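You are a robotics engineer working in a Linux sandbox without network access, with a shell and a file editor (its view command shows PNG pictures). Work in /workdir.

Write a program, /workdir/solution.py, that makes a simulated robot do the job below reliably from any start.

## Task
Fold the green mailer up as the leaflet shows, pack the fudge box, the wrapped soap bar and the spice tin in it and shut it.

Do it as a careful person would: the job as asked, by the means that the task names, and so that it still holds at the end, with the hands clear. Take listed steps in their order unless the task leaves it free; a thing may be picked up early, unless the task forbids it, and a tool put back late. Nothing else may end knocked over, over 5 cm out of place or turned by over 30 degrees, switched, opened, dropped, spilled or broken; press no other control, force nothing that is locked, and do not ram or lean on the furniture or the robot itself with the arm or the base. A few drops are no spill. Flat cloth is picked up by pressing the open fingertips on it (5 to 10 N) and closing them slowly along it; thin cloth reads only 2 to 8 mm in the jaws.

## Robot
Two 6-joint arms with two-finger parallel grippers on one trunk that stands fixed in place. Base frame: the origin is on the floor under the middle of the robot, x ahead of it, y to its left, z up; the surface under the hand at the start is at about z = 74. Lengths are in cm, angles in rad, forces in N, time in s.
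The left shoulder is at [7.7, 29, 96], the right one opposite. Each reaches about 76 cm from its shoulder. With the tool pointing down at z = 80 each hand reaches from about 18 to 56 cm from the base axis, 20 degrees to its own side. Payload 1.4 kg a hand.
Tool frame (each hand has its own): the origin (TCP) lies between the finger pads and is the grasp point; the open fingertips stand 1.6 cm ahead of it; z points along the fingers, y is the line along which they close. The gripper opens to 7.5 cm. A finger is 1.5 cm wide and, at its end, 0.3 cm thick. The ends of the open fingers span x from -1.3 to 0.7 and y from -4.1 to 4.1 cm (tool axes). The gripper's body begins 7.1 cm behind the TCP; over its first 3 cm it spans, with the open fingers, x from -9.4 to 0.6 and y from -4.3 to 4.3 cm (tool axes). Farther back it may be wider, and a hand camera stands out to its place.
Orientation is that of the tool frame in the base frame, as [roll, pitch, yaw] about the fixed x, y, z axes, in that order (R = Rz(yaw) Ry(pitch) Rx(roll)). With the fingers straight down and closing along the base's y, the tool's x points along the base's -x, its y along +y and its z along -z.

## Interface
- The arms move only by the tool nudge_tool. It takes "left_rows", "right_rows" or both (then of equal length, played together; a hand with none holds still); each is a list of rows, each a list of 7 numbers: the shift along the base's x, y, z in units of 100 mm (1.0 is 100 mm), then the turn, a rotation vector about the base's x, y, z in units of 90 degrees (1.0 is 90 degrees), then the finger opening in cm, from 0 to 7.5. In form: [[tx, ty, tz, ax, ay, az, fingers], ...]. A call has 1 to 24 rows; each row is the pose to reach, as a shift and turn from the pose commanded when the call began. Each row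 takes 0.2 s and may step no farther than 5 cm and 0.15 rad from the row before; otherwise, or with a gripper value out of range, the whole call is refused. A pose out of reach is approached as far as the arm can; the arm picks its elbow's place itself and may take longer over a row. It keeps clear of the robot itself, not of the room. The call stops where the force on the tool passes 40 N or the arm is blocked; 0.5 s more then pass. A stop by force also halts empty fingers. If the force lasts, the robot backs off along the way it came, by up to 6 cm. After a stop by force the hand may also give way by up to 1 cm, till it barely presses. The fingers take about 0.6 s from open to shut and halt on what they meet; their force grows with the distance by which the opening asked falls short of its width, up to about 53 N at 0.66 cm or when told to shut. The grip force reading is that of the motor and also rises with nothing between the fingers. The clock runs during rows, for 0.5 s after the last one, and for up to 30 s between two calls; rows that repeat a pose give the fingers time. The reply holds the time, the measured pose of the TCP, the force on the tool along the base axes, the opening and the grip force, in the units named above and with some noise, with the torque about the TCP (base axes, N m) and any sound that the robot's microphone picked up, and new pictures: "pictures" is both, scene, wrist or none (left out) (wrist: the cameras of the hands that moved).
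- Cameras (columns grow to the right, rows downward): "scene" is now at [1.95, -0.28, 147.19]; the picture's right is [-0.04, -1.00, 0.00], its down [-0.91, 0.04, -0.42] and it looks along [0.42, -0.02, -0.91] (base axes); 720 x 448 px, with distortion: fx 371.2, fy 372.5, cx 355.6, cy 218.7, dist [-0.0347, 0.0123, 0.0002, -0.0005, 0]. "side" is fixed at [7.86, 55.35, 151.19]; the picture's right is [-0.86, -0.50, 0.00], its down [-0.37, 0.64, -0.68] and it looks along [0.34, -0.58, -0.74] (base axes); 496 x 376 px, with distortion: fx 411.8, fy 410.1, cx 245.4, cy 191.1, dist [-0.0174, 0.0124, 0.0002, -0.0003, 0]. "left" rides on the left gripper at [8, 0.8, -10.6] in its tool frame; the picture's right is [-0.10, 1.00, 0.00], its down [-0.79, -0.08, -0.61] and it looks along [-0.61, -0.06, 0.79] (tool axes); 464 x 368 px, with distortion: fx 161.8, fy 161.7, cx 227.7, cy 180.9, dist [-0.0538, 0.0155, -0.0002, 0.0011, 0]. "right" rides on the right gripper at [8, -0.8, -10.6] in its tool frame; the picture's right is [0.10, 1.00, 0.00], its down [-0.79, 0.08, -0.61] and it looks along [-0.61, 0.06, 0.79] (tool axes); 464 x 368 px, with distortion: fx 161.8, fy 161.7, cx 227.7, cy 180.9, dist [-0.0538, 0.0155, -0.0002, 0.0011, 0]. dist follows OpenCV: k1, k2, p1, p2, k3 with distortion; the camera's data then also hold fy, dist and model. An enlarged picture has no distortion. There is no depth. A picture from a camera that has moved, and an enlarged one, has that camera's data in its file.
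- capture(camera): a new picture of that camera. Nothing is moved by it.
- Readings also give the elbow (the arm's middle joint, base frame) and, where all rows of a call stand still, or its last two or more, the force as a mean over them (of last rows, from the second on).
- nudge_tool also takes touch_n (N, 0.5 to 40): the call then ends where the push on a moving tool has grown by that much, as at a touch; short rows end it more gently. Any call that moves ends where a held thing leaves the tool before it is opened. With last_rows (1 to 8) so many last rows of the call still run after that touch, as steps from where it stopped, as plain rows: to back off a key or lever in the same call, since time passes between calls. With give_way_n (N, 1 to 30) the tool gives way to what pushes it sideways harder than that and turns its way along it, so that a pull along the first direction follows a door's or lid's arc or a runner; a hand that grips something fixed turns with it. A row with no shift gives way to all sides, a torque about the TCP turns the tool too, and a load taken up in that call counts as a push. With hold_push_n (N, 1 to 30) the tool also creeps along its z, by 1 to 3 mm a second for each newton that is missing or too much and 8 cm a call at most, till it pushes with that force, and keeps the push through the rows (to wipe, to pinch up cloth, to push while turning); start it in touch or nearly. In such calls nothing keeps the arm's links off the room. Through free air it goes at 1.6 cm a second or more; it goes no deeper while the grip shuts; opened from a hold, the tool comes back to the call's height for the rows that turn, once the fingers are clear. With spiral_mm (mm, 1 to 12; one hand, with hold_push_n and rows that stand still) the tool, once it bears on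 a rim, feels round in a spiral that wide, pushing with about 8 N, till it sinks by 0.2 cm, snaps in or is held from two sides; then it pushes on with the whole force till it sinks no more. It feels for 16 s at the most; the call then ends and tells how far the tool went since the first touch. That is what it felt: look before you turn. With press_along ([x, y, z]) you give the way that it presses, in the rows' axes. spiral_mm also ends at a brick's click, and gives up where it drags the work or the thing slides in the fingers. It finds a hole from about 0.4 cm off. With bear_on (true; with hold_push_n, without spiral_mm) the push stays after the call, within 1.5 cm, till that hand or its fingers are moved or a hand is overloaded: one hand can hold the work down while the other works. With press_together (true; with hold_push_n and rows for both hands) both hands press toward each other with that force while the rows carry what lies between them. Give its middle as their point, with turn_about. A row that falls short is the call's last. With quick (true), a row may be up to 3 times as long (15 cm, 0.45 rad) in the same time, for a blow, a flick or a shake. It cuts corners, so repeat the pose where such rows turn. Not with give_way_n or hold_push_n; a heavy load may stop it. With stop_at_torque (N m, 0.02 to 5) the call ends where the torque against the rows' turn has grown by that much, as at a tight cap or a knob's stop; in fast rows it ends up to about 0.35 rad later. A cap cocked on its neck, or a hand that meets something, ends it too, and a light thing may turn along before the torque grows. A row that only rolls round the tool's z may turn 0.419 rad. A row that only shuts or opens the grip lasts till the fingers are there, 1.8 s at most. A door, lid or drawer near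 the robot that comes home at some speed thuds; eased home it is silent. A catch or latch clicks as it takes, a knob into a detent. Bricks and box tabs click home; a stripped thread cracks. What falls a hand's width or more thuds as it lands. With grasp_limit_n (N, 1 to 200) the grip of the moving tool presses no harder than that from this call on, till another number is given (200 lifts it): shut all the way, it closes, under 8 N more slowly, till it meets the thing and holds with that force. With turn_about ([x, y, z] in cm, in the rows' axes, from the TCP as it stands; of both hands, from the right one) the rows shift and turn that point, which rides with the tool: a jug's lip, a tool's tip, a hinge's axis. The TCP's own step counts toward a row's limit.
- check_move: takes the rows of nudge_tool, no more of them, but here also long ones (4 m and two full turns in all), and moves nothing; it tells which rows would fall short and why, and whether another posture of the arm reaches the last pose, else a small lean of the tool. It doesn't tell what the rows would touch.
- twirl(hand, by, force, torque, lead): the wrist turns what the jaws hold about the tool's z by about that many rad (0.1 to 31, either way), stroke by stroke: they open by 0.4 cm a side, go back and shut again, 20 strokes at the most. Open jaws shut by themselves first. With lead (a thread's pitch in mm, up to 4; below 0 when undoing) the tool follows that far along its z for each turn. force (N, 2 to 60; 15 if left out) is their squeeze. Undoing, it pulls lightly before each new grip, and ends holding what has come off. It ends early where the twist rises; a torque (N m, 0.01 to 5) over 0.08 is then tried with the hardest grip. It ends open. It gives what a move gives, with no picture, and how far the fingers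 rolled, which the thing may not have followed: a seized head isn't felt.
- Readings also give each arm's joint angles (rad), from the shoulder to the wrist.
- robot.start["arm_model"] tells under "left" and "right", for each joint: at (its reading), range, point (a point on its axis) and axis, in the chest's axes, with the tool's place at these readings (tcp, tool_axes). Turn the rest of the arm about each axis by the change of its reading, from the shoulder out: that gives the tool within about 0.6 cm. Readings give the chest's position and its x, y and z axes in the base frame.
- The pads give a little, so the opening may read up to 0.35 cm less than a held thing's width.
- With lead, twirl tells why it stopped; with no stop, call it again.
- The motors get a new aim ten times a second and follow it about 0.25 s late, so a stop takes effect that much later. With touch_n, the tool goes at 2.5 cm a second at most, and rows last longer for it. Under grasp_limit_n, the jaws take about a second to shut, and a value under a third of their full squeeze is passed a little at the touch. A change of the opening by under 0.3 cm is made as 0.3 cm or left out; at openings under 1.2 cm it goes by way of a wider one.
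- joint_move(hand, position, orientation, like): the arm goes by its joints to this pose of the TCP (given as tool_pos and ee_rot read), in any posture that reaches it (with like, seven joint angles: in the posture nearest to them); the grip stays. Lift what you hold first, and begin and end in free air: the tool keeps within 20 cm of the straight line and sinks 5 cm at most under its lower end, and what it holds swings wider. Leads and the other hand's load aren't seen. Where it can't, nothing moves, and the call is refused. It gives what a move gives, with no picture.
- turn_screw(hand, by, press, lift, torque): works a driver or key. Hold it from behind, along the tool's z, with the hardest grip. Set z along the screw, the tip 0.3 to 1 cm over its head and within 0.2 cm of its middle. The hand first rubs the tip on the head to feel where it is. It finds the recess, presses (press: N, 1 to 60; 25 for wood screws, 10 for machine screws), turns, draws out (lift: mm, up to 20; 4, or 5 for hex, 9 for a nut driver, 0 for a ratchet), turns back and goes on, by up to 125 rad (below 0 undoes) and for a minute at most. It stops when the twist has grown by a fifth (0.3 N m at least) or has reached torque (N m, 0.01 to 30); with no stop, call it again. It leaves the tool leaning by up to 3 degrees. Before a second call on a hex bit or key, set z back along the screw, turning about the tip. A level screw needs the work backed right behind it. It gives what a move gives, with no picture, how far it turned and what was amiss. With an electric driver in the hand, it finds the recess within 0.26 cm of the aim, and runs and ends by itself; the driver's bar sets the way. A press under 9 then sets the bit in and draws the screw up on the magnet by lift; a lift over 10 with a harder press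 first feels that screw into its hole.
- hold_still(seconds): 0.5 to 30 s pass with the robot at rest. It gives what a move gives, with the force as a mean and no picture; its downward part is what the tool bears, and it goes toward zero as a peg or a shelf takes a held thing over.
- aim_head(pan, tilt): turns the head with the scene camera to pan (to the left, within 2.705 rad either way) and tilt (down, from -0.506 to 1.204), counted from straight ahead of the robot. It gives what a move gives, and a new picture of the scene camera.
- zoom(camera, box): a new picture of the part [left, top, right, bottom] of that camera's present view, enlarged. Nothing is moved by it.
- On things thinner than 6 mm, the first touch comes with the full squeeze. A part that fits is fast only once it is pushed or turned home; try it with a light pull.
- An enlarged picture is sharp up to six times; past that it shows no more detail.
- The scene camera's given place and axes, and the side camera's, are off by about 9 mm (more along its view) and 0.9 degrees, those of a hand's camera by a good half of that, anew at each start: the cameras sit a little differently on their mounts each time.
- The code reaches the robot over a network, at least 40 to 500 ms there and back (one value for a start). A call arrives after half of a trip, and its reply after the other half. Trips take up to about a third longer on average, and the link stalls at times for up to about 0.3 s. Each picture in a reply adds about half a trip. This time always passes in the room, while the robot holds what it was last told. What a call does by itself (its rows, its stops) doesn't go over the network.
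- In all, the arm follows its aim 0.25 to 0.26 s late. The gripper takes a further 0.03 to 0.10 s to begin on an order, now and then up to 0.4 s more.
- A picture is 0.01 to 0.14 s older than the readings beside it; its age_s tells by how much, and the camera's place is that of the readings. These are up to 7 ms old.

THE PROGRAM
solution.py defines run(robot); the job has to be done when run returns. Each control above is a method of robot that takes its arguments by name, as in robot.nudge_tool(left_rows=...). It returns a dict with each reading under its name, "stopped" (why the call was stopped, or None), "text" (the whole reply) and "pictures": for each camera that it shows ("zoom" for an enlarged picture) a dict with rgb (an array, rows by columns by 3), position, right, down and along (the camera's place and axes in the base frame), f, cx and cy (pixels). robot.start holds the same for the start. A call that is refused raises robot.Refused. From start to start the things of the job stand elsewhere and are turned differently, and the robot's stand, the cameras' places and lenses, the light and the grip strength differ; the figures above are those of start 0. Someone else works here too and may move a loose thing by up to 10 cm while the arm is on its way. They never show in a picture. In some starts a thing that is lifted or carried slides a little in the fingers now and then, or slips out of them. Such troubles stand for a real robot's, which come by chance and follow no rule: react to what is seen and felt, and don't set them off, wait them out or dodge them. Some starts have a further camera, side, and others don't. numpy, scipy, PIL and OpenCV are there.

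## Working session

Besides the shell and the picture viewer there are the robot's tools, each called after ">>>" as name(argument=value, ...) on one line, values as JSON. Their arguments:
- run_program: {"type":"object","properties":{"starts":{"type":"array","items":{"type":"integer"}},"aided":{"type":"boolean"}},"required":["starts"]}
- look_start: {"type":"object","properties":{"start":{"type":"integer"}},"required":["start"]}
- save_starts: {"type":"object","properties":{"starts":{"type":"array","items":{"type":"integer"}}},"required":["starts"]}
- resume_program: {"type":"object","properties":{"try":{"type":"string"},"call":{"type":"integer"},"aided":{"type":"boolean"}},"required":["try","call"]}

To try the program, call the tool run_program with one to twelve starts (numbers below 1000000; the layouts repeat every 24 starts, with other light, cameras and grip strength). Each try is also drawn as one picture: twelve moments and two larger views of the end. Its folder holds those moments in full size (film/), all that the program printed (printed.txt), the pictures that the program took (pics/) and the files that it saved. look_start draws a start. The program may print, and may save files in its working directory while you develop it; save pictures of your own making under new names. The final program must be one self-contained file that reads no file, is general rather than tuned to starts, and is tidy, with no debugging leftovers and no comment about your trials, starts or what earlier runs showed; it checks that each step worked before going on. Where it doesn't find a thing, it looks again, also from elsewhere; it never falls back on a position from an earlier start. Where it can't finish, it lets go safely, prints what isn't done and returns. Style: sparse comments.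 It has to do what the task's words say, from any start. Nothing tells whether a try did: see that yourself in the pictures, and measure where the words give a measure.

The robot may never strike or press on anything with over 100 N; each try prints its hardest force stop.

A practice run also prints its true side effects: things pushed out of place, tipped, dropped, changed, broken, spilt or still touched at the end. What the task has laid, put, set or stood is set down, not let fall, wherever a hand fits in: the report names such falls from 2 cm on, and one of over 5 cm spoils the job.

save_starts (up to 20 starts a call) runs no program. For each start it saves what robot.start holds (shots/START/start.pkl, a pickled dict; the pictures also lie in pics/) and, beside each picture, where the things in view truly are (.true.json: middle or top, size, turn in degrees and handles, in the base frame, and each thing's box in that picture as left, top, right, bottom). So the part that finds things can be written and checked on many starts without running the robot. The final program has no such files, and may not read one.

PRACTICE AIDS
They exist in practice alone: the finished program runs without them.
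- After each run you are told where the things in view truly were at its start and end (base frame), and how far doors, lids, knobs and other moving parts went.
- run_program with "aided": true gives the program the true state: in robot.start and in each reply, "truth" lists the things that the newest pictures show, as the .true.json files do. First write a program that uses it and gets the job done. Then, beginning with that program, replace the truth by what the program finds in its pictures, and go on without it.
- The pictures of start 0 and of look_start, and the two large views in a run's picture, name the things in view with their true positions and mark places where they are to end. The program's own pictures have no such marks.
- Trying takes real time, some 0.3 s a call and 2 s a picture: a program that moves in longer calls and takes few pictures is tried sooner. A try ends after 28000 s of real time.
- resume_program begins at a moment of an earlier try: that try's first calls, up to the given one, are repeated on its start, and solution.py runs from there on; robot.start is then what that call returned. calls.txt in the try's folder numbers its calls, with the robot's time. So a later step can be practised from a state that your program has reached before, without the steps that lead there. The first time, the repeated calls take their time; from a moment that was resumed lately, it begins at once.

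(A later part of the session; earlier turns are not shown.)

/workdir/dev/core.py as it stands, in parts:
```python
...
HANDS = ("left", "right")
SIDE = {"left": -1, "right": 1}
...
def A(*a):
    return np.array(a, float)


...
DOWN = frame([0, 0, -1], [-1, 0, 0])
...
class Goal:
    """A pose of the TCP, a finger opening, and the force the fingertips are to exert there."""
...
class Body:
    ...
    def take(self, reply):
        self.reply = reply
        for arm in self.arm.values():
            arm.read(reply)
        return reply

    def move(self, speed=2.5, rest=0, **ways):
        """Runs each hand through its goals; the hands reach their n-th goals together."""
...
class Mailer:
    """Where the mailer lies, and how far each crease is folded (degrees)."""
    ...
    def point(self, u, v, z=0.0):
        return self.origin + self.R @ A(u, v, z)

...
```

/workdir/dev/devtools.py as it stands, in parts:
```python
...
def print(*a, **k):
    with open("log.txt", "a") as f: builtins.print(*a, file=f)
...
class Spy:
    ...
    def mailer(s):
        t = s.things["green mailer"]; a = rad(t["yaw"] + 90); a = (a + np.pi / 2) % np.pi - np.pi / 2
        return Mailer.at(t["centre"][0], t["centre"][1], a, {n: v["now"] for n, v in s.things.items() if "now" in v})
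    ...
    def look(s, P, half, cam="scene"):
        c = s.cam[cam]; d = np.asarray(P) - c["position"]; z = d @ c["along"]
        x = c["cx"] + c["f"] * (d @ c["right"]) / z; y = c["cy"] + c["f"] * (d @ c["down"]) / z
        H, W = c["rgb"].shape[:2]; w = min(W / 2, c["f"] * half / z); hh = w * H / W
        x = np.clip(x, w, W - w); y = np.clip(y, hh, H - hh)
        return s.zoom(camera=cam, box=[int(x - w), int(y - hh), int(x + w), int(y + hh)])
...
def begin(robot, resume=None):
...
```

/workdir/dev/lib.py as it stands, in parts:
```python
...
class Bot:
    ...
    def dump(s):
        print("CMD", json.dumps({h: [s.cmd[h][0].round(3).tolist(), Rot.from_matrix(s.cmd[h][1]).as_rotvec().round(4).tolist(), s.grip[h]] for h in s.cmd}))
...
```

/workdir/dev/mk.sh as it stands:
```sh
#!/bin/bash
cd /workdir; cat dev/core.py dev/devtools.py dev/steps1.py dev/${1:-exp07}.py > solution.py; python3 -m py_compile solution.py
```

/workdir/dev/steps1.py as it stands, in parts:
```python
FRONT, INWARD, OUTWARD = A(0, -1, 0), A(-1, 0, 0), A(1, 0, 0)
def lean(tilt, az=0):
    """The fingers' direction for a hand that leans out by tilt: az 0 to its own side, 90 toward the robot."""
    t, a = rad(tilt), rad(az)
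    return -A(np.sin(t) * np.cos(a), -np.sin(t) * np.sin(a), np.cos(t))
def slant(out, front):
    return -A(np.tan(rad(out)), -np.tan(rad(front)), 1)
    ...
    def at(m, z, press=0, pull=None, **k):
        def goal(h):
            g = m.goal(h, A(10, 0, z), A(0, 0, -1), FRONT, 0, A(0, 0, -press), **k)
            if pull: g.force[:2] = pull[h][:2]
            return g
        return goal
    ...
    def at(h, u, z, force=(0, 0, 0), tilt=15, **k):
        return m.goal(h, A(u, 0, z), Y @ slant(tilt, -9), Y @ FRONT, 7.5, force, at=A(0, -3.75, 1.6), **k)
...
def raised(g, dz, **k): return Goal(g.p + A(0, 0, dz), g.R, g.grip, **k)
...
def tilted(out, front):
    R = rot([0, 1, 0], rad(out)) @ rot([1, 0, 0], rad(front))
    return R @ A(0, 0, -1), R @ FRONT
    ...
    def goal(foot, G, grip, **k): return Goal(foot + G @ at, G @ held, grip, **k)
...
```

View /workdir/pics/m.png

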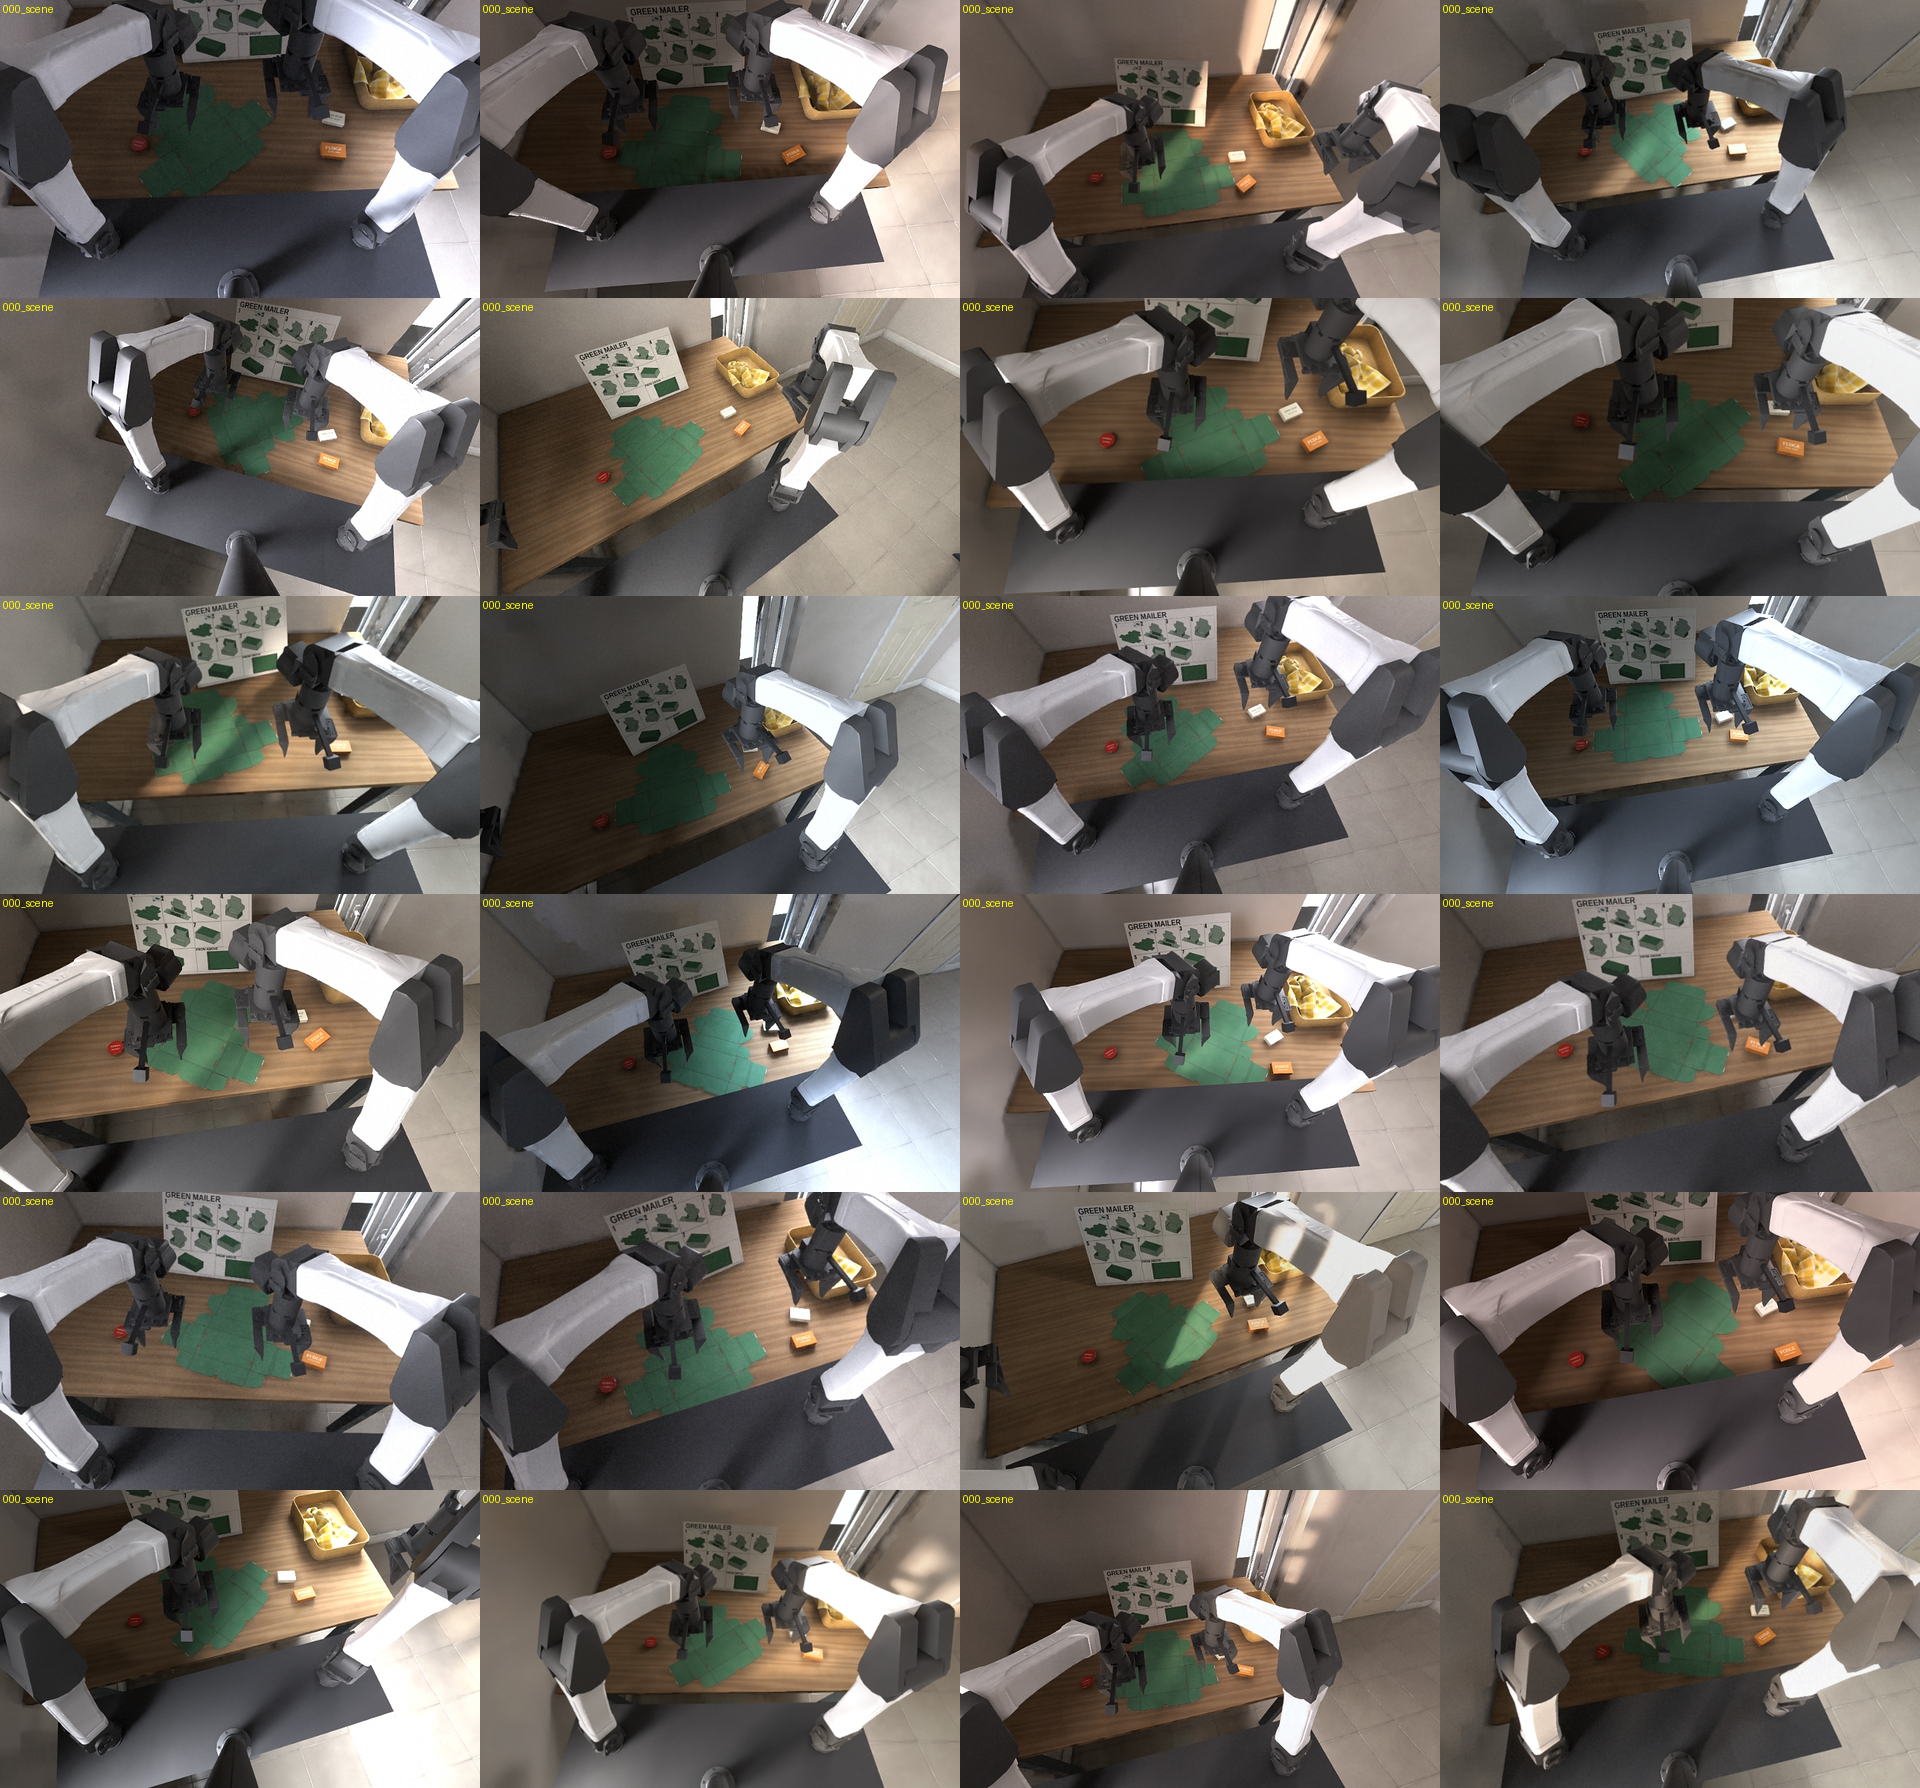

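```bash
cd /workdir; cat > dev/exp10.py <<'E'

def run(robot):
    b, s, _ = begin(robot); b.lenient = 1
    data = dict(start={k: v for k, v in robot.start.items() if k != "pictures"}, shots=[])
    b.move(speed=4, **{h: [Goal(A(27, -SIDE[h] * 40, 98), DOWN, 0, by_joints=True)] for h in HANDS})
    r = s.aim_head(pan=0, tilt=1.12); b.take(r); data["scene"] = r["pictures"]["scene"]
    m = s.mailer(); data["things"] = dict(s.things)
    data["zoom"] = s.look(m.point(0, 7, 0), 42)["pictures"]["zoom"]
    c = m.point(0, 3, 0); k = Mailer.at(np.clip(c[0], 36, 43), np.clip(c[1], -4, 4))
    UP = A(0, 0, 1)
    poses = [((10, 0, 10), lean(0), FRONT), ((22, 0, 7), lean(15), FRONT), ((14, -4, 12), tilted(45, 25)[0], FRONT), ((9, 3, 5), tilted(0, 49)[0], FRONT),
             ((9, -2, 8), tilted(0, 20)[0], OUTWARD), ((5, -6, 5), slant(18, 4), OUTWARD), ((12, 2, 13), lean(55), OUTWARD), ((9, 10, 10), lean(55, -10), FRONT),
             ((8, 3, 13), lean(58), UP), ((3, -3, 14), slant(16, 20), OUTWARD), ((2, -8, 14), slant(10, -10), FRONT), ((20, -8, 16), lean(10), A(-1, -1, 0)),
             ((12, -10, 7), slant(20, 12), A(-1, -0.3, 0)), ((0, 4, 6), lean(30, 40), FRONT), ((16, 0, 18), lean(30), FRONT), ((10, 0, 10), lean(0), FRONT)]
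    for h in HANDS:
        for tip, z, x in poses:
            g = k.goal(h, A(*tip), z, x, 0, by_joints=True)
            b.move(speed=4, rest=1, **{h: [raised(g, max(0, 12 - tip[2]), by_joints=True), g]})
            r = s.capture(camera=h); b.take(r)
            z = s.look(b.arm[h].tip, 9)["pictures"]["zoom"]
            data["shots"].append(dict(h=h, q=b.arm[h].q, p=b.arm[h].p, R=b.arm[h].R, pic=r["pictures"][h], zoom=z, lead=b.arm[h].lead, raw=r[h + "_joint angles"]))
            b.move(speed=4, **{h: [raised(g, max(0, 12 - tip[2]))]})
        b.move(speed=4, **{h: [Goal(A(27, -SIDE[h] * 40, 98), DOWN, 0, by_joints=True)]})
    s.look(m.point(0, 7, 0), 42); data["after"] = dict(s.things)
    pickle.dump(data, open("calib.pkl", "wb"))
E
dev/mk.sh exp10
```

```text
(no output)
```

>>> run_program(starts=[7,11,2,9], aided=true)

```text
start 7: the program crashed; ended at 10 s after 5 calls; force stops 0; side effects: none; picture: runs/077_start7/film.png
truly, at the start (base frame, cm): green mailer middle [36.7, -3.3, 74.1], turned -53.0 degrees; fudge box middle [35.0, -34.4, 75.0], turned -104.0 degrees; green mailer inside top [37.0, -3.1, 74.3], turned -53.0 degrees; wrapped soap bar middle [49.4, -33.0, 75.0], turned -94.0 degrees; spice tin middle [44.8, 30.7, 75.0], turned -104.0 degrees; green mailer right front ear middle [37.0, -18.1, 74.1], turned to -0.0 degrees (shut 90.0, open 0.0); green mailer front wall middle [29.7, -8.5, 74.1], turned to 0.0 degrees (shut 90.0, open 0.0); green mailer right outer wall middle [44.4, -13.7, 74.1], turned to -0.0 degrees (shut 90.0, open 0.0); green mailer right wall top middle [46.4, -16.4, 74.1], turned to 0.0 degrees (shut 90.0, open 0.0); green mailer left outer wall middle [28.9, 7.0, 74.1], turned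 to -0.0 degrees (shut 90.0, open 0.0); green mailer left wall top middle [26.9, 9.7, 74.1], turned to 0.0 degrees (shut 90.0, open 0.0); green mailer right inner wall middle [48.4, -19.1, 74.1], turned to 0.0 degrees (shut 90.0, open 0.0); green mailer left front ear middle [22.6, 1.2, 74.1], turned to -0.0 degrees (shut 90.0, open 0.0); green mailer left inner wall middle [24.9, 12.4, 74.1], turned to 0.0 degrees (shut 90.0, open 0.0); green mailer left back ear middle [36.3, 11.4, 74.1], turned to 0.0 degrees (shut 90.0, open 0.0); green mailer back wall middle [43.6, 1.9, 74.1], turned to -0.0 degrees (shut 90.0, open 0.0)
truly, at the end (base frame, cm): green mailer middle [36.7, -3.3, 74.1], turned -53.0 degrees; fudge box middle [35.0, -34.4, 75.0], turned -104.0 degrees; green mailer inside top [37.0, -3.1, 74.3], turned -53.0 degrees; wrapped soap bar middle [49.4, -33.0, 75.0], turned -94.0 degrees; spice tin middle [44.8, 30.7, 75.0], turned -104.0 degrees; green mailer left back ear middle [36.3, 11.4, 74.1], turned to 0.0 degrees (shut 90.0, open 0.0); green mailer back wall middle [43.6, 1.9, 74.1], turned to -0.0 degrees (shut 90.0, open 0.0); green mailer left lid wing middle [44.0, 15.8, 74.1], turned to 0.0 degrees (shut 90.0, open 0.0); green mailer left outer wall middle [28.9, 7.0, 74.1], turned to -0.0 degrees (shut 90.0, open 0.0); green mailer lid middle [50.5, 7.0, 74.1], turned to -0.0 degrees (shut 90.0, open 0.0); green mailer left wall top middle [26.9, 9.7, 74.1], turned to 0.0 degrees (shut 90.0, open 0.0); green mailer left inner wall middle [24.9, 12.4, 74.1], turned to 0.0 degrees (shut 90.0, open 0.0); green mailer left front ear middle [22.6, 1.2, 74.1], turned to -0.0 degrees (shut 90.0, open 0.0); green mailer tuck flap middle [57.0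, 11.9, 74.1], turned to -0.0 degrees (shut 90.0, open 0.0); green mailer front wall middle [29.7, -8.5, 74.1], turned to 0.0 degrees (shut 90.0, open 0.0); green mailer right back ear middle [50.7, -7.8, 74.1], turned to 0.0 degrees (shut 90.0, open 0.0)
truly, parts that move: green mailer right front ear turns from 90 (shut) to 0 (open) degrees: -0 at the start, -0 to -0 on the way, -0 at the end; green mailer front wall turns from 90 (shut) to 0 (open) degrees: 0 at the start, 0 to 0 on the way, 0 at the end; green mailer right outer wall turns from 90 (shut) to 0 (open) degrees: -0 at the start, -0 to -0 on the way, -0 at the end; green mailer right wall top turns from 90 (shut) to 0 (open) degrees: 0 at the start, 0 to 0 on the way, 0 at the end; green mailer left outer wall turns from 90 (shut) to 0 (open) degrees: -0 at the start, -0 to -0 on the way, -0 at the end; green mailer left wall top turns from 90 (shut) to 0 (open) degrees: 0 at the start, 0 to 0 on the way, 0 at the end; green mailer right inner wall turns from 90 (shut) to 0 (open) degrees: 0 at the start, 0 to 0 on the way, 0 at the end; green mailer left front ear turns from 90 (shut) to 0 (open) degrees: -0 at the start, -0 to -0 on the way, -0 at the end
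Traceback (most recent call last):
  File "solution.py", line 1095, in run
    r = s.capture(camera=h); b.take(r)
                             ~~~~~~^^^
  File "solution.py", line 410, in _logtake
    _take(b, r)
    ~~~~~^^^^^^
  File "solution.py", line 174, in take
    arm.read(reply)
    ~~~~~~~~^^^^^^^
  File "solution.py", line 109, in read
    self.p = np.array(reply[h + "_tool_pos"], float)
                      ~~~~~^^^^^^^^^^^^^^^^^
KeyError: 'left_tool_pos'

start 11: the program crashed; ended at 10 s after 5 calls; force stops 0; side effects: none; picture: runs/077_start11/film.png
truly, at the start (base frame, cm): green mailer middle [44.1, 4.7, 74.1], turned -90.0 degrees; fudge box middle [36.9, -32.8, 75.0], turned -104.0 degrees; green mailer inside top [44.5, 4.7, 74.3], turned -90.0 degrees; wrapped soap bar middle [47.3, -29.3, 75.0], turned -76.0 degrees; spice tin middle [42.5, 31.9, 75.0], turned -94.0 degrees; green mailer left front ear middle [35.5, 16.7, 74.1], turned to -0.0 degrees (shut 90.0, open 0.0); green mailer left outer wall middle [44.0, 17.6, 74.1], turned to -0.0 degrees (shut 90.0, open 0.0); green mailer left wall top middle [44.0, 21.0, 74.1], turned to 0.0 degrees (shut 90.0, open 0.0); green mailer left inner wall middle [44.0, 24.3, 74.1], turned to 0.0 degrees (shut 90.0, open 0.0); green mailer front wall middle [35.4, 4.7, 74.1], turned to 0.0 degrees (shut 90.0, open 0.0); green mailer left back ear middle [52.6, 16.8, 74.1], turned to 0.0 degrees (shut 90.0, open 0.0); green mailer right front ear middle [35.6, -7.3, 74.1], turned to -0.0 degrees (shut 90.0, open 0.0); green mailer back wall middle [52.8, 4.8, 74.1], turned to -0.0 degrees (shut 90.0, open 0.0); green mailer right inner wall middle [44.2, -14.9, 74.1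], turned to 0.0 degrees (shut 90.0, open 0.0); green mailer right wall top middle [44.2, -11.6, 74.1], turned to 0.0 degrees (shut 90.0, open 0.0); green mailer right outer wall middle [44.2, -8.2, 74.1], turned to -0.0 degrees (shut 90.0, open 0.0)
truly, at the end (base frame, cm): green mailer middle [44.1, 4.7, 74.1], turned -90.0 degrees; fudge box middle [36.9, -32.8, 75.0], turned -104.0 degrees; green mailer inside top [44.5, 4.7, 74.3], turned -90.0 degrees; wrapped soap bar middle [47.3, -29.3, 75.0], turned -76.0 degrees; spice tin middle [42.5, 31.9, 75.0], turned -94.0 degrees; green mailer left outer wall middle [44.0, 17.6, 74.1], turned to -0.0 degrees (shut 90.0, open 0.0); green mailer left wall top middle [44.0, 21.0, 74.1], turned to 0.0 degrees (shut 90.0, open 0.0); green mailer left front ear middle [35.5, 16.7, 74.1], turned to -0.0 degrees (shut 90.0, open 0.0); green mailer left back ear middle [52.6, 16.8, 74.1], turned to 0.0 degrees (shut 90.0, open 0.0); green mailer left inner wall middle [44.0, 24.3, 74.1], turned to 0.0 degrees (shut 90.0, open 0.0); green mailer front wall middle [35.4, 4.7, 74.1], turned to 0.0 degrees (shut 90.0, open 0.0); green mailer back wall middle [52.8, 4.8, 74.1], turned to -0.0 degrees (shut 90.0, open 0.0); green mailer left lid wing middle [61.3, 15.8, 74.1], turned to 0.0 degrees (shut 90.0, open 0.0); green mailer lid middle [61.3, 4.8, 74.1], turned to -0.0 degrees (shut 90.0, open 0.0); green mailer right outer wall middle [44.2, -8.2, 74.1], turned to -0.0 degrees (shut 90.0, open 0.0); green mailer right front ear middle [35.6, -7.3, 74.1], turned to -0.0 degrees (shut 90.0, open 0.0)
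truly, parts that move: green mailer left front ear turns from 90 (shut) to 0 (open) degrees: -0 at the start, -0 to -0 on the way, -0 at the end; green mailer left outer wall turns from 90 (shut) to 0 (open) degrees: -0 at the start, -0 to -0 on the way, -0 at the end; green mailer left wall top turns from 90 (shut) to 0 (open) degrees: 0 at the start, 0 to 0 on the way, 0 at the end; green mailer left inner wall turns from 90 (shut) to 0 (open) degrees: 0 at the start, 0 to 0 on the way, 0 at the end; green mailer front wall turns from 90 (shut) to 0 (open) degrees: 0 at the start, 0 to 0 on the way, 0 at the end; green mailer left back ear turns from 90 (shut) to 0 (open) degrees: 0 at the start, 0 to 0 on the way, 0 at the end; green mailer right front ear turns from 90 (shut) to 0 (open) degrees: -0 at the start, -0 to -0 on the way, -0 at the end; green mailer back wall turns from 90 (shut) to 0 (open) degrees: -0 at the start, -0 to -0 on the way, -0 at the end
Traceback (most recent call last):
  File "solution.py", line 1095, in run
    r = s.capture(camera=h); b.take(r)
                             ~~~~~~^^^
  File "solution.py", line 410, in _logtake
    _take(b, r)
    ~~~~~^^^^^^
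  File "solution.py", line 174, in take
    arm.read(reply)
    ~~~~~~~~^^^^^^^
  File "solution.py", line 109, in read
    self.p = np.array(reply[h + "_tool_pos"], float)
                      ~~~~~^^^^^^^^^^^^^^^^^
KeyError: 'left_tool_pos'

start 2: the program crashed; ended at 8 s after 5 calls; force stops 0; side effects: none; picture: runs/077_start2/film.png
truly, at the start (base frame, cm): green mailer middle [38.6, 1.6, 74.1], turned -86.0 degrees; fudge box middle [34.6, -25.5, 75.0], turned -60.0 degrees; green mailer inside top [39.0, 1.6, 74.3], turned -86.0 degrees; wrapped soap bar middle [48.0, -25.0, 75.0], turned -90.0 degrees; spice tin middle [44.6, 35.1, 75.0], turned -100.0 degrees; green mailer left front ear middle [29.2, 12.9, 74.1], turned to -0.0 degrees (shut 90.0, open 0.0); green mailer left outer wall middle [37.6, 14.4, 74.1], turned to -0.0 degrees (shut 90.0, open 0.0); green mailer front wall middle [30.0, 0.9, 74.1], turned to 0.0 degrees (shut 90.0, open 0.0); green mailer left wall top middle [37.4, 17.8, 74.1], turned to 0.0 degrees (shut 90.0, open 0.0); green mailer left inner wall middle [37.1, 21.1, 74.1], turned to 0.0 degrees (shut 90.0, open 0.0); green mailer left back ear middle [46.3, 14.2, 74.1], turned to 0.0 degrees (shut 90.0, open 0.0); green mailer back wall middle [47.3, 2.2, 74.1], turned to -0.0 degrees (shut 90.0, open 0.0); green mailer right front ear middle [31.0, -11.0, 74.1], turned to -0.0 degrees (shut 90.0, open 0.0); green mailer right outer wall middle [39.6, -11.3, 74.1], turned to -0.0 degrees (shut 90.0, open 0.0); green mailer left lid wing middle [55.1, 13.8, 74.1], turned to 0.0 degrees (shut 90.0, open 0.0); green mailer lid middle [55.8, 2.9, 74.1], turned to -0.0 degrees (shut 90.0, open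 0.0)
truly, at the end (base frame, cm): green mailer middle [38.6, 1.6, 74.1], turned -86.0 degrees; fudge box middle [34.6, -25.5, 75.0], turned -60.0 degrees; green mailer inside top [39.0, 1.6, 74.3], turned -86.0 degrees; wrapped soap bar middle [48.0, -25.0, 75.0], turned -90.0 degrees; spice tin middle [44.6, 35.1, 75.0], turned -100.0 degrees; green mailer left outer wall middle [37.6, 14.4, 74.1], turned to -0.0 degrees (shut 90.0, open 0.0); green mailer left back ear middle [46.3, 14.2, 74.1], turned to 0.0 degrees (shut 90.0, open 0.0); green mailer left wall top middle [37.4, 17.8, 74.1], turned to 0.0 degrees (shut 90.0, open 0.0); green mailer left inner wall middle [37.1, 21.1, 74.1], turned to 0.0 degrees (shut 90.0, open 0.0); green mailer back wall middle [47.3, 2.2, 74.1], turned to -0.0 degrees (shut 90.0, open 0.0); green mailer left front ear middle [29.2, 12.9, 74.1], turned to -0.0 degrees (shut 90.0, open 0.0); green mailer left lid wing middle [55.1, 13.8, 74.1], turned to 0.0 degrees (shut 90.0, open 0.0); green mailer front wall middle [30.0, 0.9, 74.1], turned to 0.0 degrees (shut 90.0, open 0.0); green mailer lid middle [55.8, 2.9, 74.1], turned to -0.0 degrees (shut 90.0, open 0.0); green mailer right back ear middle [48.1, -9.7, 74.1], turned to 0.0 degrees (shut 90.0, open 0.0); green mailer right outer wall middle [39.6, -11.3, 74.1], turned to -0.0 degrees (shut 90.0, open 0.0)
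truly, parts that move: green mailer left front ear turns from 90 (shut) to 0 (open) degrees: -0 at the start, -0 to -0 on the way, -0 at the end; green mailer left outer wall turns from 90 (shut) to 0 (open) degrees: -0 at the start, -0 to -0 on the way, -0 at the end; green mailer front wall turns from 90 (shut) to 0 (open) degrees: 0 at the start, 0 to 0 on the way, 0 at the end; green mailer left wall top turns from 90 (shut) to 0 (open) degrees: 0 at the start, 0 to 0 on the way, 0 at the end; green mailer left inner wall turns from 90 (shut) to 0 (open) degrees: 0 at the start, 0 to 0 on the way, 0 at the end; green mailer left back ear turns from 90 (shut) to 0 (open) degrees: 0 at the start, 0 to 0 on the way, 0 at the end; green mailer back wall turns from 90 (shut) to 0 (open) degrees: -0 at the start, -0 to -0 on the way, -0 at the end; green mailer right front ear turns from 90 (shut) to 0 (open) degrees: -0 at the start, -0 to -0 on the way, -0 at the end
Traceback (most recent call last):
  File "solution.py", line 1095, in run
    r = s.capture(camera=h); b.take(r)
                             ~~~~~~^^^
  File "solution.py", line 410, in _logtake
    _take(b, r)
    ~~~~~^^^^^^
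  File "solution.py", line 174, in take
    arm.read(reply)
    ~~~~~~~~^^^^^^^
  File "solution.py", line 109, in read
    self.p = np.array(reply[h + "_tool_pos"], float)
                      ~~~~~^^^^^^^^^^^^^^^^^
KeyError: 'left_tool_pos'

start 9: the program crashed; ended at 7 s after 5 calls; force stops 0; side effects: none; picture: runs/077_start9/film.png
truly, at the start (base frame, cm): green mailer middle [45.4, 0.7, 74.1], turned -94.0 degrees; fudge box middle [42.2, -37.2, 75.0], turned -56.0 degrees; green mailer inside top [45.8, 0.7, 74.3], turned -94.0 degrees; wrapped soap bar middle [55.5, -39.1, 75.0], turned -107.0 degrees; spice tin middle [45.6, 28.2, 75.0], turned -89.0 degrees; green mailer right inner wall middle [43.9, -18.9, 74.1], turned to 0.0 degrees (shut 90.0, open 0.0); green mailer right front ear middle [36.0, -10.6, 74.1], turned to -0.0 degrees (shut 90.0, open 0.0); green mailer right wall top middle [44.2, -15.5, 74.1], turned to 0.0 degrees (shut 90.0, open 0.0); green mailer right outer wall middle [44.4, -12.2, 74.1], turned to -0.0 degrees (shut 90.0, open 0.0); green mailer left inner wall middle [47.0, 20.3, 74.1], turned to 0.0 degrees (shut 90.0, open 0.0); green mailer right back ear middle [53.0, -11.9, 74.1], turned to 0.0 degrees (shut 90.0, open 0.0); green mailer front wall middle [36.8, 1.4, 74.1], turned to 0.0 degrees (shut 90.0, open 0.0); green mailer left wall top middle [46.7, 16.9, 74.1], turned to 0.0 degrees (shut 90.0, open 0.0); green mailer left front ear middle [37.8, 13.3, 74.1], turned to -0.0 degrees (shut 90.0, open 0.0); green mailer left outer wall middle [46.4, 13.6, 74.1], turned to -0.0 degrees (shut 90.0, open 0.0); green mailer right lid wing middle [61.8, -11.6, 74.1], turned to 0.0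 degrees (shut 90.0, open 0.0)
truly, at the end (base frame, cm): green mailer middle [45.4, 0.7, 74.1], turned -94.0 degrees; fudge box middle [42.2, -37.2, 75.0], turned -56.0 degrees; green mailer inside top [45.8, 0.7, 74.3], turned -94.0 degrees; wrapped soap bar middle [55.5, -39.1, 75.0], turned -107.0 degrees; spice tin middle [45.6, 28.2, 75.0], turned -89.0 degrees; green mailer left outer wall middle [46.4, 13.6, 74.1], turned to -0.0 degrees (shut 90.0, open 0.0); green mailer left front ear middle [37.8, 13.3, 74.1], turned to -0.0 degrees (shut 90.0, open 0.0); green mailer left wall top middle [46.7, 16.9, 74.1], turned to 0.0 degrees (shut 90.0, open 0.0); green mailer front wall middle [36.8, 1.4, 74.1], turned to 0.0 degrees (shut 90.0, open 0.0); green mailer left inner wall middle [47.0, 20.3, 74.1], turned to 0.0 degrees (shut 90.0, open 0.0); green mailer left back ear middle [54.9, 12.0, 74.1], turned to 0.0 degrees (shut 90.0, open 0.0); green mailer back wall middle [54.1, 0.0, 74.1], turned to -0.0 degrees (shut 90.0, open 0.0); green mailer left lid wing middle [63.5, 10.3, 74.1], turned to 0.0 degrees (shut 90.0, open 0.0); green mailer right front ear middle [36.0, -10.6, 74.1], turned to -0.0 degrees (shut 90.0, open 0.0); green mailer right outer wall middle [44.4, -12.2, 74.1], turned to -0.0 degrees (shut 90.0, open 0.0); green mailer lid middle [62.6, -0.6, 74.1], turned to -0.0 degrees (shut 90.0, open 0.0)
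truly, parts that move: green mailer right inner wall turns from 90 (shut) to 0 (open) degrees: 0 at the start, 0 to 0 on the way, 0 at the end; green mailer right front ear turns from 90 (shut) to 0 (open) degrees: -0 at the start, -0 to -0 on the way, -0 at the end; green mailer right wall top turns from 90 (shut) to 0 (open) degrees: 0 at the start, 0 to 0 on the way, 0 at the end; green mailer right outer wall turns from 90 (shut) to 0 (open) degrees: -0 at the start, -0 to -0 on the way, -0 at the end; green mailer left inner wall turns from 90 (shut) to 0 (open) degrees: 0 at the start, 0 to 0 on the way, 0 at the end; green mailer right back ear turns from 90 (shut) to 0 (open) degrees: 0 at the start, 0 to 0 on the way, 0 at the end; green mailer front wall turns from 90 (shut) to 0 (open) degrees: 0 at the start, 0 to 0 on the way, 0 at the end; green mailer left wall top turns from 90 (shut) to 0 (open) degrees: 0 at the start, 0 to 0 on the way, 0 at the end
Traceback (most recent call last):
  File "solution.py", line 1095, in run
    r = s.capture(camera=h); b.take(r)
                             ~~~~~~^^^
  File "solution.py", line 410, in _logtake
    _take(b, r)
    ~~~~~^^^^^^
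  File "solution.py", line 174, in take
    arm.read(reply)
    ~~~~~~~~^^^^^^^
  File "solution.py", line 109, in read
    self.p = np.array(reply[h + "_tool_pos"], float)
                      ~~~~~^^^^^^^^^^^^^^^^^
KeyError: 'left_tool_pos'
```

```bash
cd /workdir
sed -i 's/r = s.capture(camera=h); b.take(r)/r0 = b.reply; r = s.capture(camera=h)/; s/raw=r\[h/raw=r0[h/' dev/exp10.py; dev/mk.sh exp10; tail -3 solution.py
```

```text
        b.move(speed=4, **{h: [Goal(A(27, -SIDE[h] * 40, 98), DOWN, 0, by_joints=True)]})
    s.look(m.point(0, 7, 0), 42); data["after"] = dict(s.things)
    pickle.dump(data, open("calib.pkl", "wb"))
```

>>> run_program(starts=[7,11,2], aided=true)

```text
start 7: the program ran to its end; ended at 210 s after 137 calls; force stops 0; side effects: none; picture: runs/078_start7/film.png
truly, at the start (base frame, cm): green mailer middle [36.7, -3.3, 74.1], turned -53.0 degrees; fudge box middle [35.0, -34.4, 75.0], turned -104.0 degrees; green mailer inside top [37.0, -3.1, 74.3], turned -53.0 degrees; wrapped soap bar middle [49.4, -33.0, 75.0], turned -94.0 degrees; spice tin middle [44.8, 30.7, 75.0], turned -104.0 degrees; green mailer right front ear middle [37.0, -18.1, 74.1], turned to -0.0 degrees (shut 90.0, open 0.0); green mailer front wall middle [29.7, -8.5, 74.1], turned to 0.0 degrees (shut 90.0, open 0.0); green mailer right outer wall middle [44.4, -13.7, 74.1], turned to -0.0 degrees (shut 90.0, open 0.0); green mailer right wall top middle [46.4, -16.4, 74.1], turned to 0.0 degrees (shut 90.0, open 0.0); green mailer left outer wall middle [28.9, 7.0, 74.1], turned to -0.0 degrees (shut 90.0, open 0.0); green mailer left wall top middle [26.9, 9.7, 74.1], turned to 0.0 degrees (shut 90.0, open 0.0); green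 mailer right inner wall middle [48.4, -19.1, 74.1], turned to 0.0 degrees (shut 90.0, open 0.0); green mailer left front ear middle [22.6, 1.2, 74.1], turned to -0.0 degrees (shut 90.0, open 0.0); green mailer left inner wall middle [24.9, 12.4, 74.1], turned to 0.0 degrees (shut 90.0, open 0.0); green mailer left back ear middle [36.3, 11.4, 74.1], turned to 0.0 degrees (shut 90.0, open 0.0); green mailer back wall middle [43.6, 1.9, 74.1], turned to -0.0 degrees (shut 90.0, open 0.0)
truly, at the end (base frame, cm): green mailer middle [36.7, -3.3, 74.1], turned -53.0 degrees; fudge box middle [35.0, -34.4, 75.0], turned -104.0 degrees; green mailer inside top [37.0, -3.1, 74.3], turned -53.0 degrees; wrapped soap bar middle [49.4, -33.0, 75.0], turned -94.0 degrees; spice tin middle [44.8, 30.7, 75.0], turned -104.0 degrees; green mailer right front ear middle [37.0, -18.1, 74.1], turned to -0.0 degrees (shut 90.0, open 0.0); green mailer left inner wall middle [24.9, 12.4, 74.1], turned to 0.0 degrees (shut 90.0, open 0.0); green mailer left lid wing middle [44.0, 15.8, 74.1], turned to 0.0 degrees (shut 90.0, open 0.0); green mailer left wall top middle [26.9, 9.7, 74.1], turned to 0.0 degrees (shut 90.0, open 0.0); green mailer left back ear middle [36.3, 11.4, 74.1], turned to 0.0 degrees (shut 90.0, open 0.0); green mailer right inner wall middle [48.4, -19.1, 74.1], turned to 0.0 degrees (shut 90.0, open 0.0); green mailer right wall top middle [46.4, -16.4, 74.1], turned to 0.0 degrees (shut 90.0, open 0.0); green mailer front wall middle [29.7, -8.5, 74.1], turned to 0.0 degrees (shut 90.0, open 0.0); green mailer right outer wall middle [44.4, -13.7, 74.1], turned to -0.0 degrees (shut 90.0, open 0.0); green mailer left outer wall middle [28.9, 7.0, 74.1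], turned to -0.0 degrees (shut 90.0, open 0.0)
truly, parts that move: green mailer right front ear turns from 90 (shut) to 0 (open) degrees: -0 at the start, -0 to -0 on the way, -0 at the end; green mailer front wall turns from 90 (shut) to 0 (open) degrees: 0 at the start, 0 to 0 on the way, 0 at the end; green mailer right outer wall turns from 90 (shut) to 0 (open) degrees: -0 at the start, -0 to -0 on the way, -0 at the end; green mailer right wall top turns from 90 (shut) to 0 (open) degrees: 0 at the start, 0 to 0 on the way, 0 at the end; green mailer left outer wall turns from 90 (shut) to 0 (open) degrees: -0 at the start, -0 to -0 on the way, -0 at the end; green mailer left wall top turns from 90 (shut) to 0 (open) degrees: 0 at the start, 0 to 0 on the way, 0 at the end; green mailer right inner wall turns from 90 (shut) to 0 (open) degrees: 0 at the start, 0 to 0 on the way, 0 at the end; green mailer left front ear turns from 90 (shut) to 0 (open) degrees: -0 at the start, -0 to -0 on the way, -0 at the end

start 11: the program ran to its end; ended at 235 s after 137 calls; force stops 0; side effects: none; picture: runs/078_start11/film.png
truly, at the start (base frame, cm): green mailer middle [44.1, 4.7, 74.1], turned -90.0 degrees; fudge box middle [36.9, -32.8, 75.0], turned -104.0 degrees; green mailer inside top [44.5, 4.7, 74.3], turned -90.0 degrees; wrapped soap bar middle [47.3, -29.3, 75.0], turned -76.0 degrees; spice tin middle [42.5, 31.9, 75.0], turned -94.0 degrees; green mailer left front ear middle [35.5, 16.7, 74.1], turned to -0.0 degrees (shut 90.0, open 0.0); green mailer left outer wall middle [44.0, 17.6, 74.1], turned to -0.0 degrees (shut 90.0, open 0.0); green mailer left wall top middle [44.0, 21.0, 74.1], turned to 0.0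 degrees (shut 90.0, open 0.0); green mailer left inner wall middle [44.0, 24.3, 74.1], turned to 0.0 degrees (shut 90.0, open 0.0); green mailer front wall middle [35.4, 4.7, 74.1], turned to 0.0 degrees (shut 90.0, open 0.0); green mailer left back ear middle [52.6, 16.8, 74.1], turned to 0.0 degrees (shut 90.0, open 0.0); green mailer right front ear middle [35.6, -7.3, 74.1], turned to -0.0 degrees (shut 90.0, open 0.0); green mailer back wall middle [52.8, 4.8, 74.1], turned to -0.0 degrees (shut 90.0, open 0.0); green mailer right inner wall middle [44.2, -14.9, 74.1], turned to 0.0 degrees (shut 90.0, open 0.0); green mailer right wall top middle [44.2, -11.6, 74.1], turned to 0.0 degrees (shut 90.0, open 0.0); green mailer right outer wall middle [44.2, -8.2, 74.1], turned to -0.0 degrees (shut 90.0, open 0.0)
truly, at the end (base frame, cm): green mailer middle [44.1, 4.7, 74.1], turned -90.0 degrees; fudge box middle [36.9, -32.8, 75.0], turned -104.0 degrees; green mailer inside top [44.5, 4.7, 74.3], turned -90.0 degrees; wrapped soap bar middle [47.3, -29.3, 75.0], turned -76.0 degrees; spice tin middle [42.5, 31.9, 75.0], turned -94.0 degrees; green mailer left inner wall middle [44.0, 24.3, 74.1], turned to 0.0 degrees (shut 90.0, open 0.0); green mailer left front ear middle [35.5, 16.7, 74.1], turned to -0.0 degrees (shut 90.0, open 0.0); green mailer left wall top middle [44.0, 21.0, 74.1], turned to 0.0 degrees (shut 90.0, open 0.0); green mailer left outer wall middle [44.0, 17.6, 74.1], turned to -0.0 degrees (shut 90.0, open 0.0); green mailer right inner wall middle [44.2, -14.9, 74.1], turned to 0.0 degrees (shut 90.0, open 0.0); green mailer right wall top middle [44.2, -11.6, 74.1], turned to 0.0 degrees (shut 90.0, open 0.0); green mailer right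 front ear middle [35.6, -7.3, 74.1], turned to -0.0 degrees (shut 90.0, open 0.0); green mailer left back ear middle [52.6, 16.8, 74.1], turned to 0.0 degrees (shut 90.0, open 0.0); green mailer front wall middle [35.4, 4.7, 74.1], turned to 0.0 degrees (shut 90.0, open 0.0); green mailer right outer wall middle [44.2, -8.2, 74.1], turned to -0.0 degrees (shut 90.0, open 0.0)
truly, parts that move: green mailer left front ear turns from 90 (shut) to 0 (open) degrees: -0 at the start, -0 to -0 on the way, -0 at the end; green mailer left outer wall turns from 90 (shut) to 0 (open) degrees: -0 at the start, -0 to -0 on the way, -0 at the end; green mailer left wall top turns from 90 (shut) to 0 (open) degrees: 0 at the start, 0 to 0 on the way, 0 at the end; green mailer left inner wall turns from 90 (shut) to 0 (open) degrees: 0 at the start, 0 to 0 on the way, 0 at the end; green mailer front wall turns from 90 (shut) to 0 (open) degrees: 0 at the start, 0 to 0 on the way, 0 at the end; green mailer left back ear turns from 90 (shut) to 0 (open) degrees: 0 at the start, 0 to 0 on the way, 0 at the end; green mailer right front ear turns from 90 (shut) to 0 (open) degrees: -0 at the start, -0 to -0 on the way, -0 at the end; green mailer back wall turns from 90 (shut) to 0 (open) degrees: -0 at the start, -0 to -0 on the way, -0 at the end

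start 2: the program ran to its end; ended at 188 s after 137 calls; force stops 0; side effects: none; picture: runs/078_start2/film.png
truly, at the start (base frame, cm): green mailer middle [38.6, 1.6, 74.1], turned -86.0 degrees; fudge box middle [34.6, -25.5, 75.0], turned -60.0 degrees; green mailer inside top [39.0, 1.6, 74.3], turned -86.0 degrees; wrapped soap bar middle [48.0, -25.0, 75.0], turned -90.0 degrees; spice tin middle [44.6, 35.1, 75.0], turned -100.0 degrees; green mailer left front ear middle [29.2, 12.9, 74.1], turned to -0.0 degrees (shut 90.0, open 0.0); green mailer left outer wall middle [37.6, 14.4, 74.1], turned to -0.0 degrees (shut 90.0, open 0.0); green mailer front wall middle [30.0, 0.9, 74.1], turned to 0.0 degrees (shut 90.0, open 0.0); green mailer left wall top middle [37.4, 17.8, 74.1], turned to 0.0 degrees (shut 90.0, open 0.0); green mailer left inner wall middle [37.1, 21.1, 74.1], turned to 0.0 degrees (shut 90.0, open 0.0); green mailer left back ear middle [46.3, 14.2, 74.1], turned to 0.0 degrees (shut 90.0, open 0.0); green mailer back wall middle [47.3, 2.2, 74.1], turned to -0.0 degrees (shut 90.0, open 0.0); green mailer right front ear middle [31.0, -11.0, 74.1], turned to -0.0 degrees (shut 90.0, open 0.0); green mailer right outer wall middle [39.6, -11.3, 74.1], turned to -0.0 degrees (shut 90.0, open 0.0); green mailer left lid wing middle [55.1, 13.8, 74.1], turned to 0.0 degrees (shut 90.0, open 0.0); green mailer lid middle [55.8, 2.9, 74.1], turned to -0.0 degrees (shut 90.0, open 0.0)
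truly, at the end (base frame, cm): green mailer middle [38.6, 1.6, 74.1], turned -86.0 degrees; fudge box middle [34.6, -25.5, 75.0], turned -60.0 degrees; green mailer inside top [39.0, 1.6, 74.3], turned -86.0 degrees; wrapped soap bar middle [48.0, -25.0, 75.0], turned -90.0 degrees; spice tin middle [44.6, 35.1, 75.0], turned -100.0 degrees; green mailer left inner wall middle [37.1, 21.1, 74.1], turned to 0.0 degrees (shut 90.0, open 0.0); green mailer left wall top middle [37.4, 17.8, 74.1], turned to 0.0 degrees (shut 90.0, open 0.0); green mailer right inner wall middle [40.1, -18.0, 74.1], turned to 0.0 degrees (shut 90.0, open 0.0); green mailer left front ear middle [29.2, 12.9, 74.1], turned to -0.0 degrees (shut 90.0, open 0.0); green mailer left outer wall middle [37.6, 14.4, 74.1], turned to -0.0 degrees (shut 90.0, open 0.0); green mailer right wall top middle [39.8, -14.7, 74.1], turned to 0.0 degrees (shut 90.0, open 0.0); green mailer right front ear middle [31.0, -11.0, 74.1], turned to -0.0 degrees (shut 90.0, open 0.0); green mailer right outer wall middle [39.6, -11.3, 74.1], turned to -0.0 degrees (shut 90.0, open 0.0); green mailer left back ear middle [46.3, 14.2, 74.1], turned to 0.0 degrees (shut 90.0, open 0.0); green mailer right back ear middle [48.1, -9.7, 74.1], turned to 0.0 degrees (shut 90.0, open 0.0)
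truly, parts that move: green mailer left front ear turns from 90 (shut) to 0 (open) degrees: -0 at the start, -0 to -0 on the way, -0 at the end; green mailer left outer wall turns from 90 (shut) to 0 (open) degrees: -0 at the start, -0 to -0 on the way, -0 at the end; green mailer front wall turns from 90 (shut) to 0 (open) degrees: 0 at the start, 0 to 0 on the way, 0 at the end; green mailer left wall top turns from 90 (shut) to 0 (open) degrees: 0 at the start, 0 to 0 on the way, 0 at the end; green mailer left inner wall turns from 90 (shut) to 0 (open) degrees: 0 at the start, 0 to 0 on the way, 0 at the end; green mailer left back ear turns from 90 (shut) to 0 (open) degrees: 0 at the start, 0 to 0 on the way, 0 at the end; green mailer back wall turns from 90 (shut) to 0 (open) degrees: -0 at the start, -0 to -0 on the way, -0 at the end; green mailer right front ear turns from 90 (shut) to 0 (open) degrees: -0 at the start, -0 to -0 on the way, -0 at the end
```

```bash
cd /workdir; python3 - <<'E'
import pickle, cv2, numpy as np
d=pickle.load(open('runs/078_start7/calib.pkl','rb'))
print({k:(v if k!='rgb' else v.shape) for k,v in d['zoom'].items()}); print({k:(v if k!='rgb' else v.shape) for k,v in d['scene'].items()})
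ims=[d['zoom']['rgb'],d['scene']['rgb']]
top=np.hstack([cv2.resize(i,(696,433)) for i in ims])
S=d['shots']; row=lambda idx,k,sz:np.hstack([cv2.resize(S[i][k]['rgb'],sz) for i in idx])
im=np.vstack([top,row([16,17,19,22],'pic',(348,276)),row([16,17,19,22],'zoom',(348,217))])
cv2.imwrite('pics/m.png',im[:,:,::-1])
E
```

```text
{'position': array([ 2.1400e+00, -1.0000e-02,  1.4735e+02]), 'right': array([-0.0012, -1.    ,  0.    ]), 'down': array([-0.8995,  0.0011, -0.437 ]), 'along': array([ 4.370e-01, -5.000e-04, -8.995e-01]), 'f': 707.2, 'cx': 368.2, 'cy': 261.2, 'age_s': 0.021, 'rgb': (450, 720, 3)}
{'position': array([ 2.1400e+00, -1.0000e-02,  1.4735e+02]), 'right': array([-0.0012, -1.    ,  0.    ]), 'down': array([-0.8995,  0.0011, -0.437 ]), 'along': array([ 4.370e-01, -5.000e-04, -8.995e-01]), 'f': 389.7, 'cx': 355.6, 'cy': 218.7, 'fy': 391.0, 'dist': array([-0.0347,  0.0123,  0.0002, -0.0005,  0.    ]), 'model': 'radial', 'age_s': 0.037, 'rgb': (448, 720, 3)}
```

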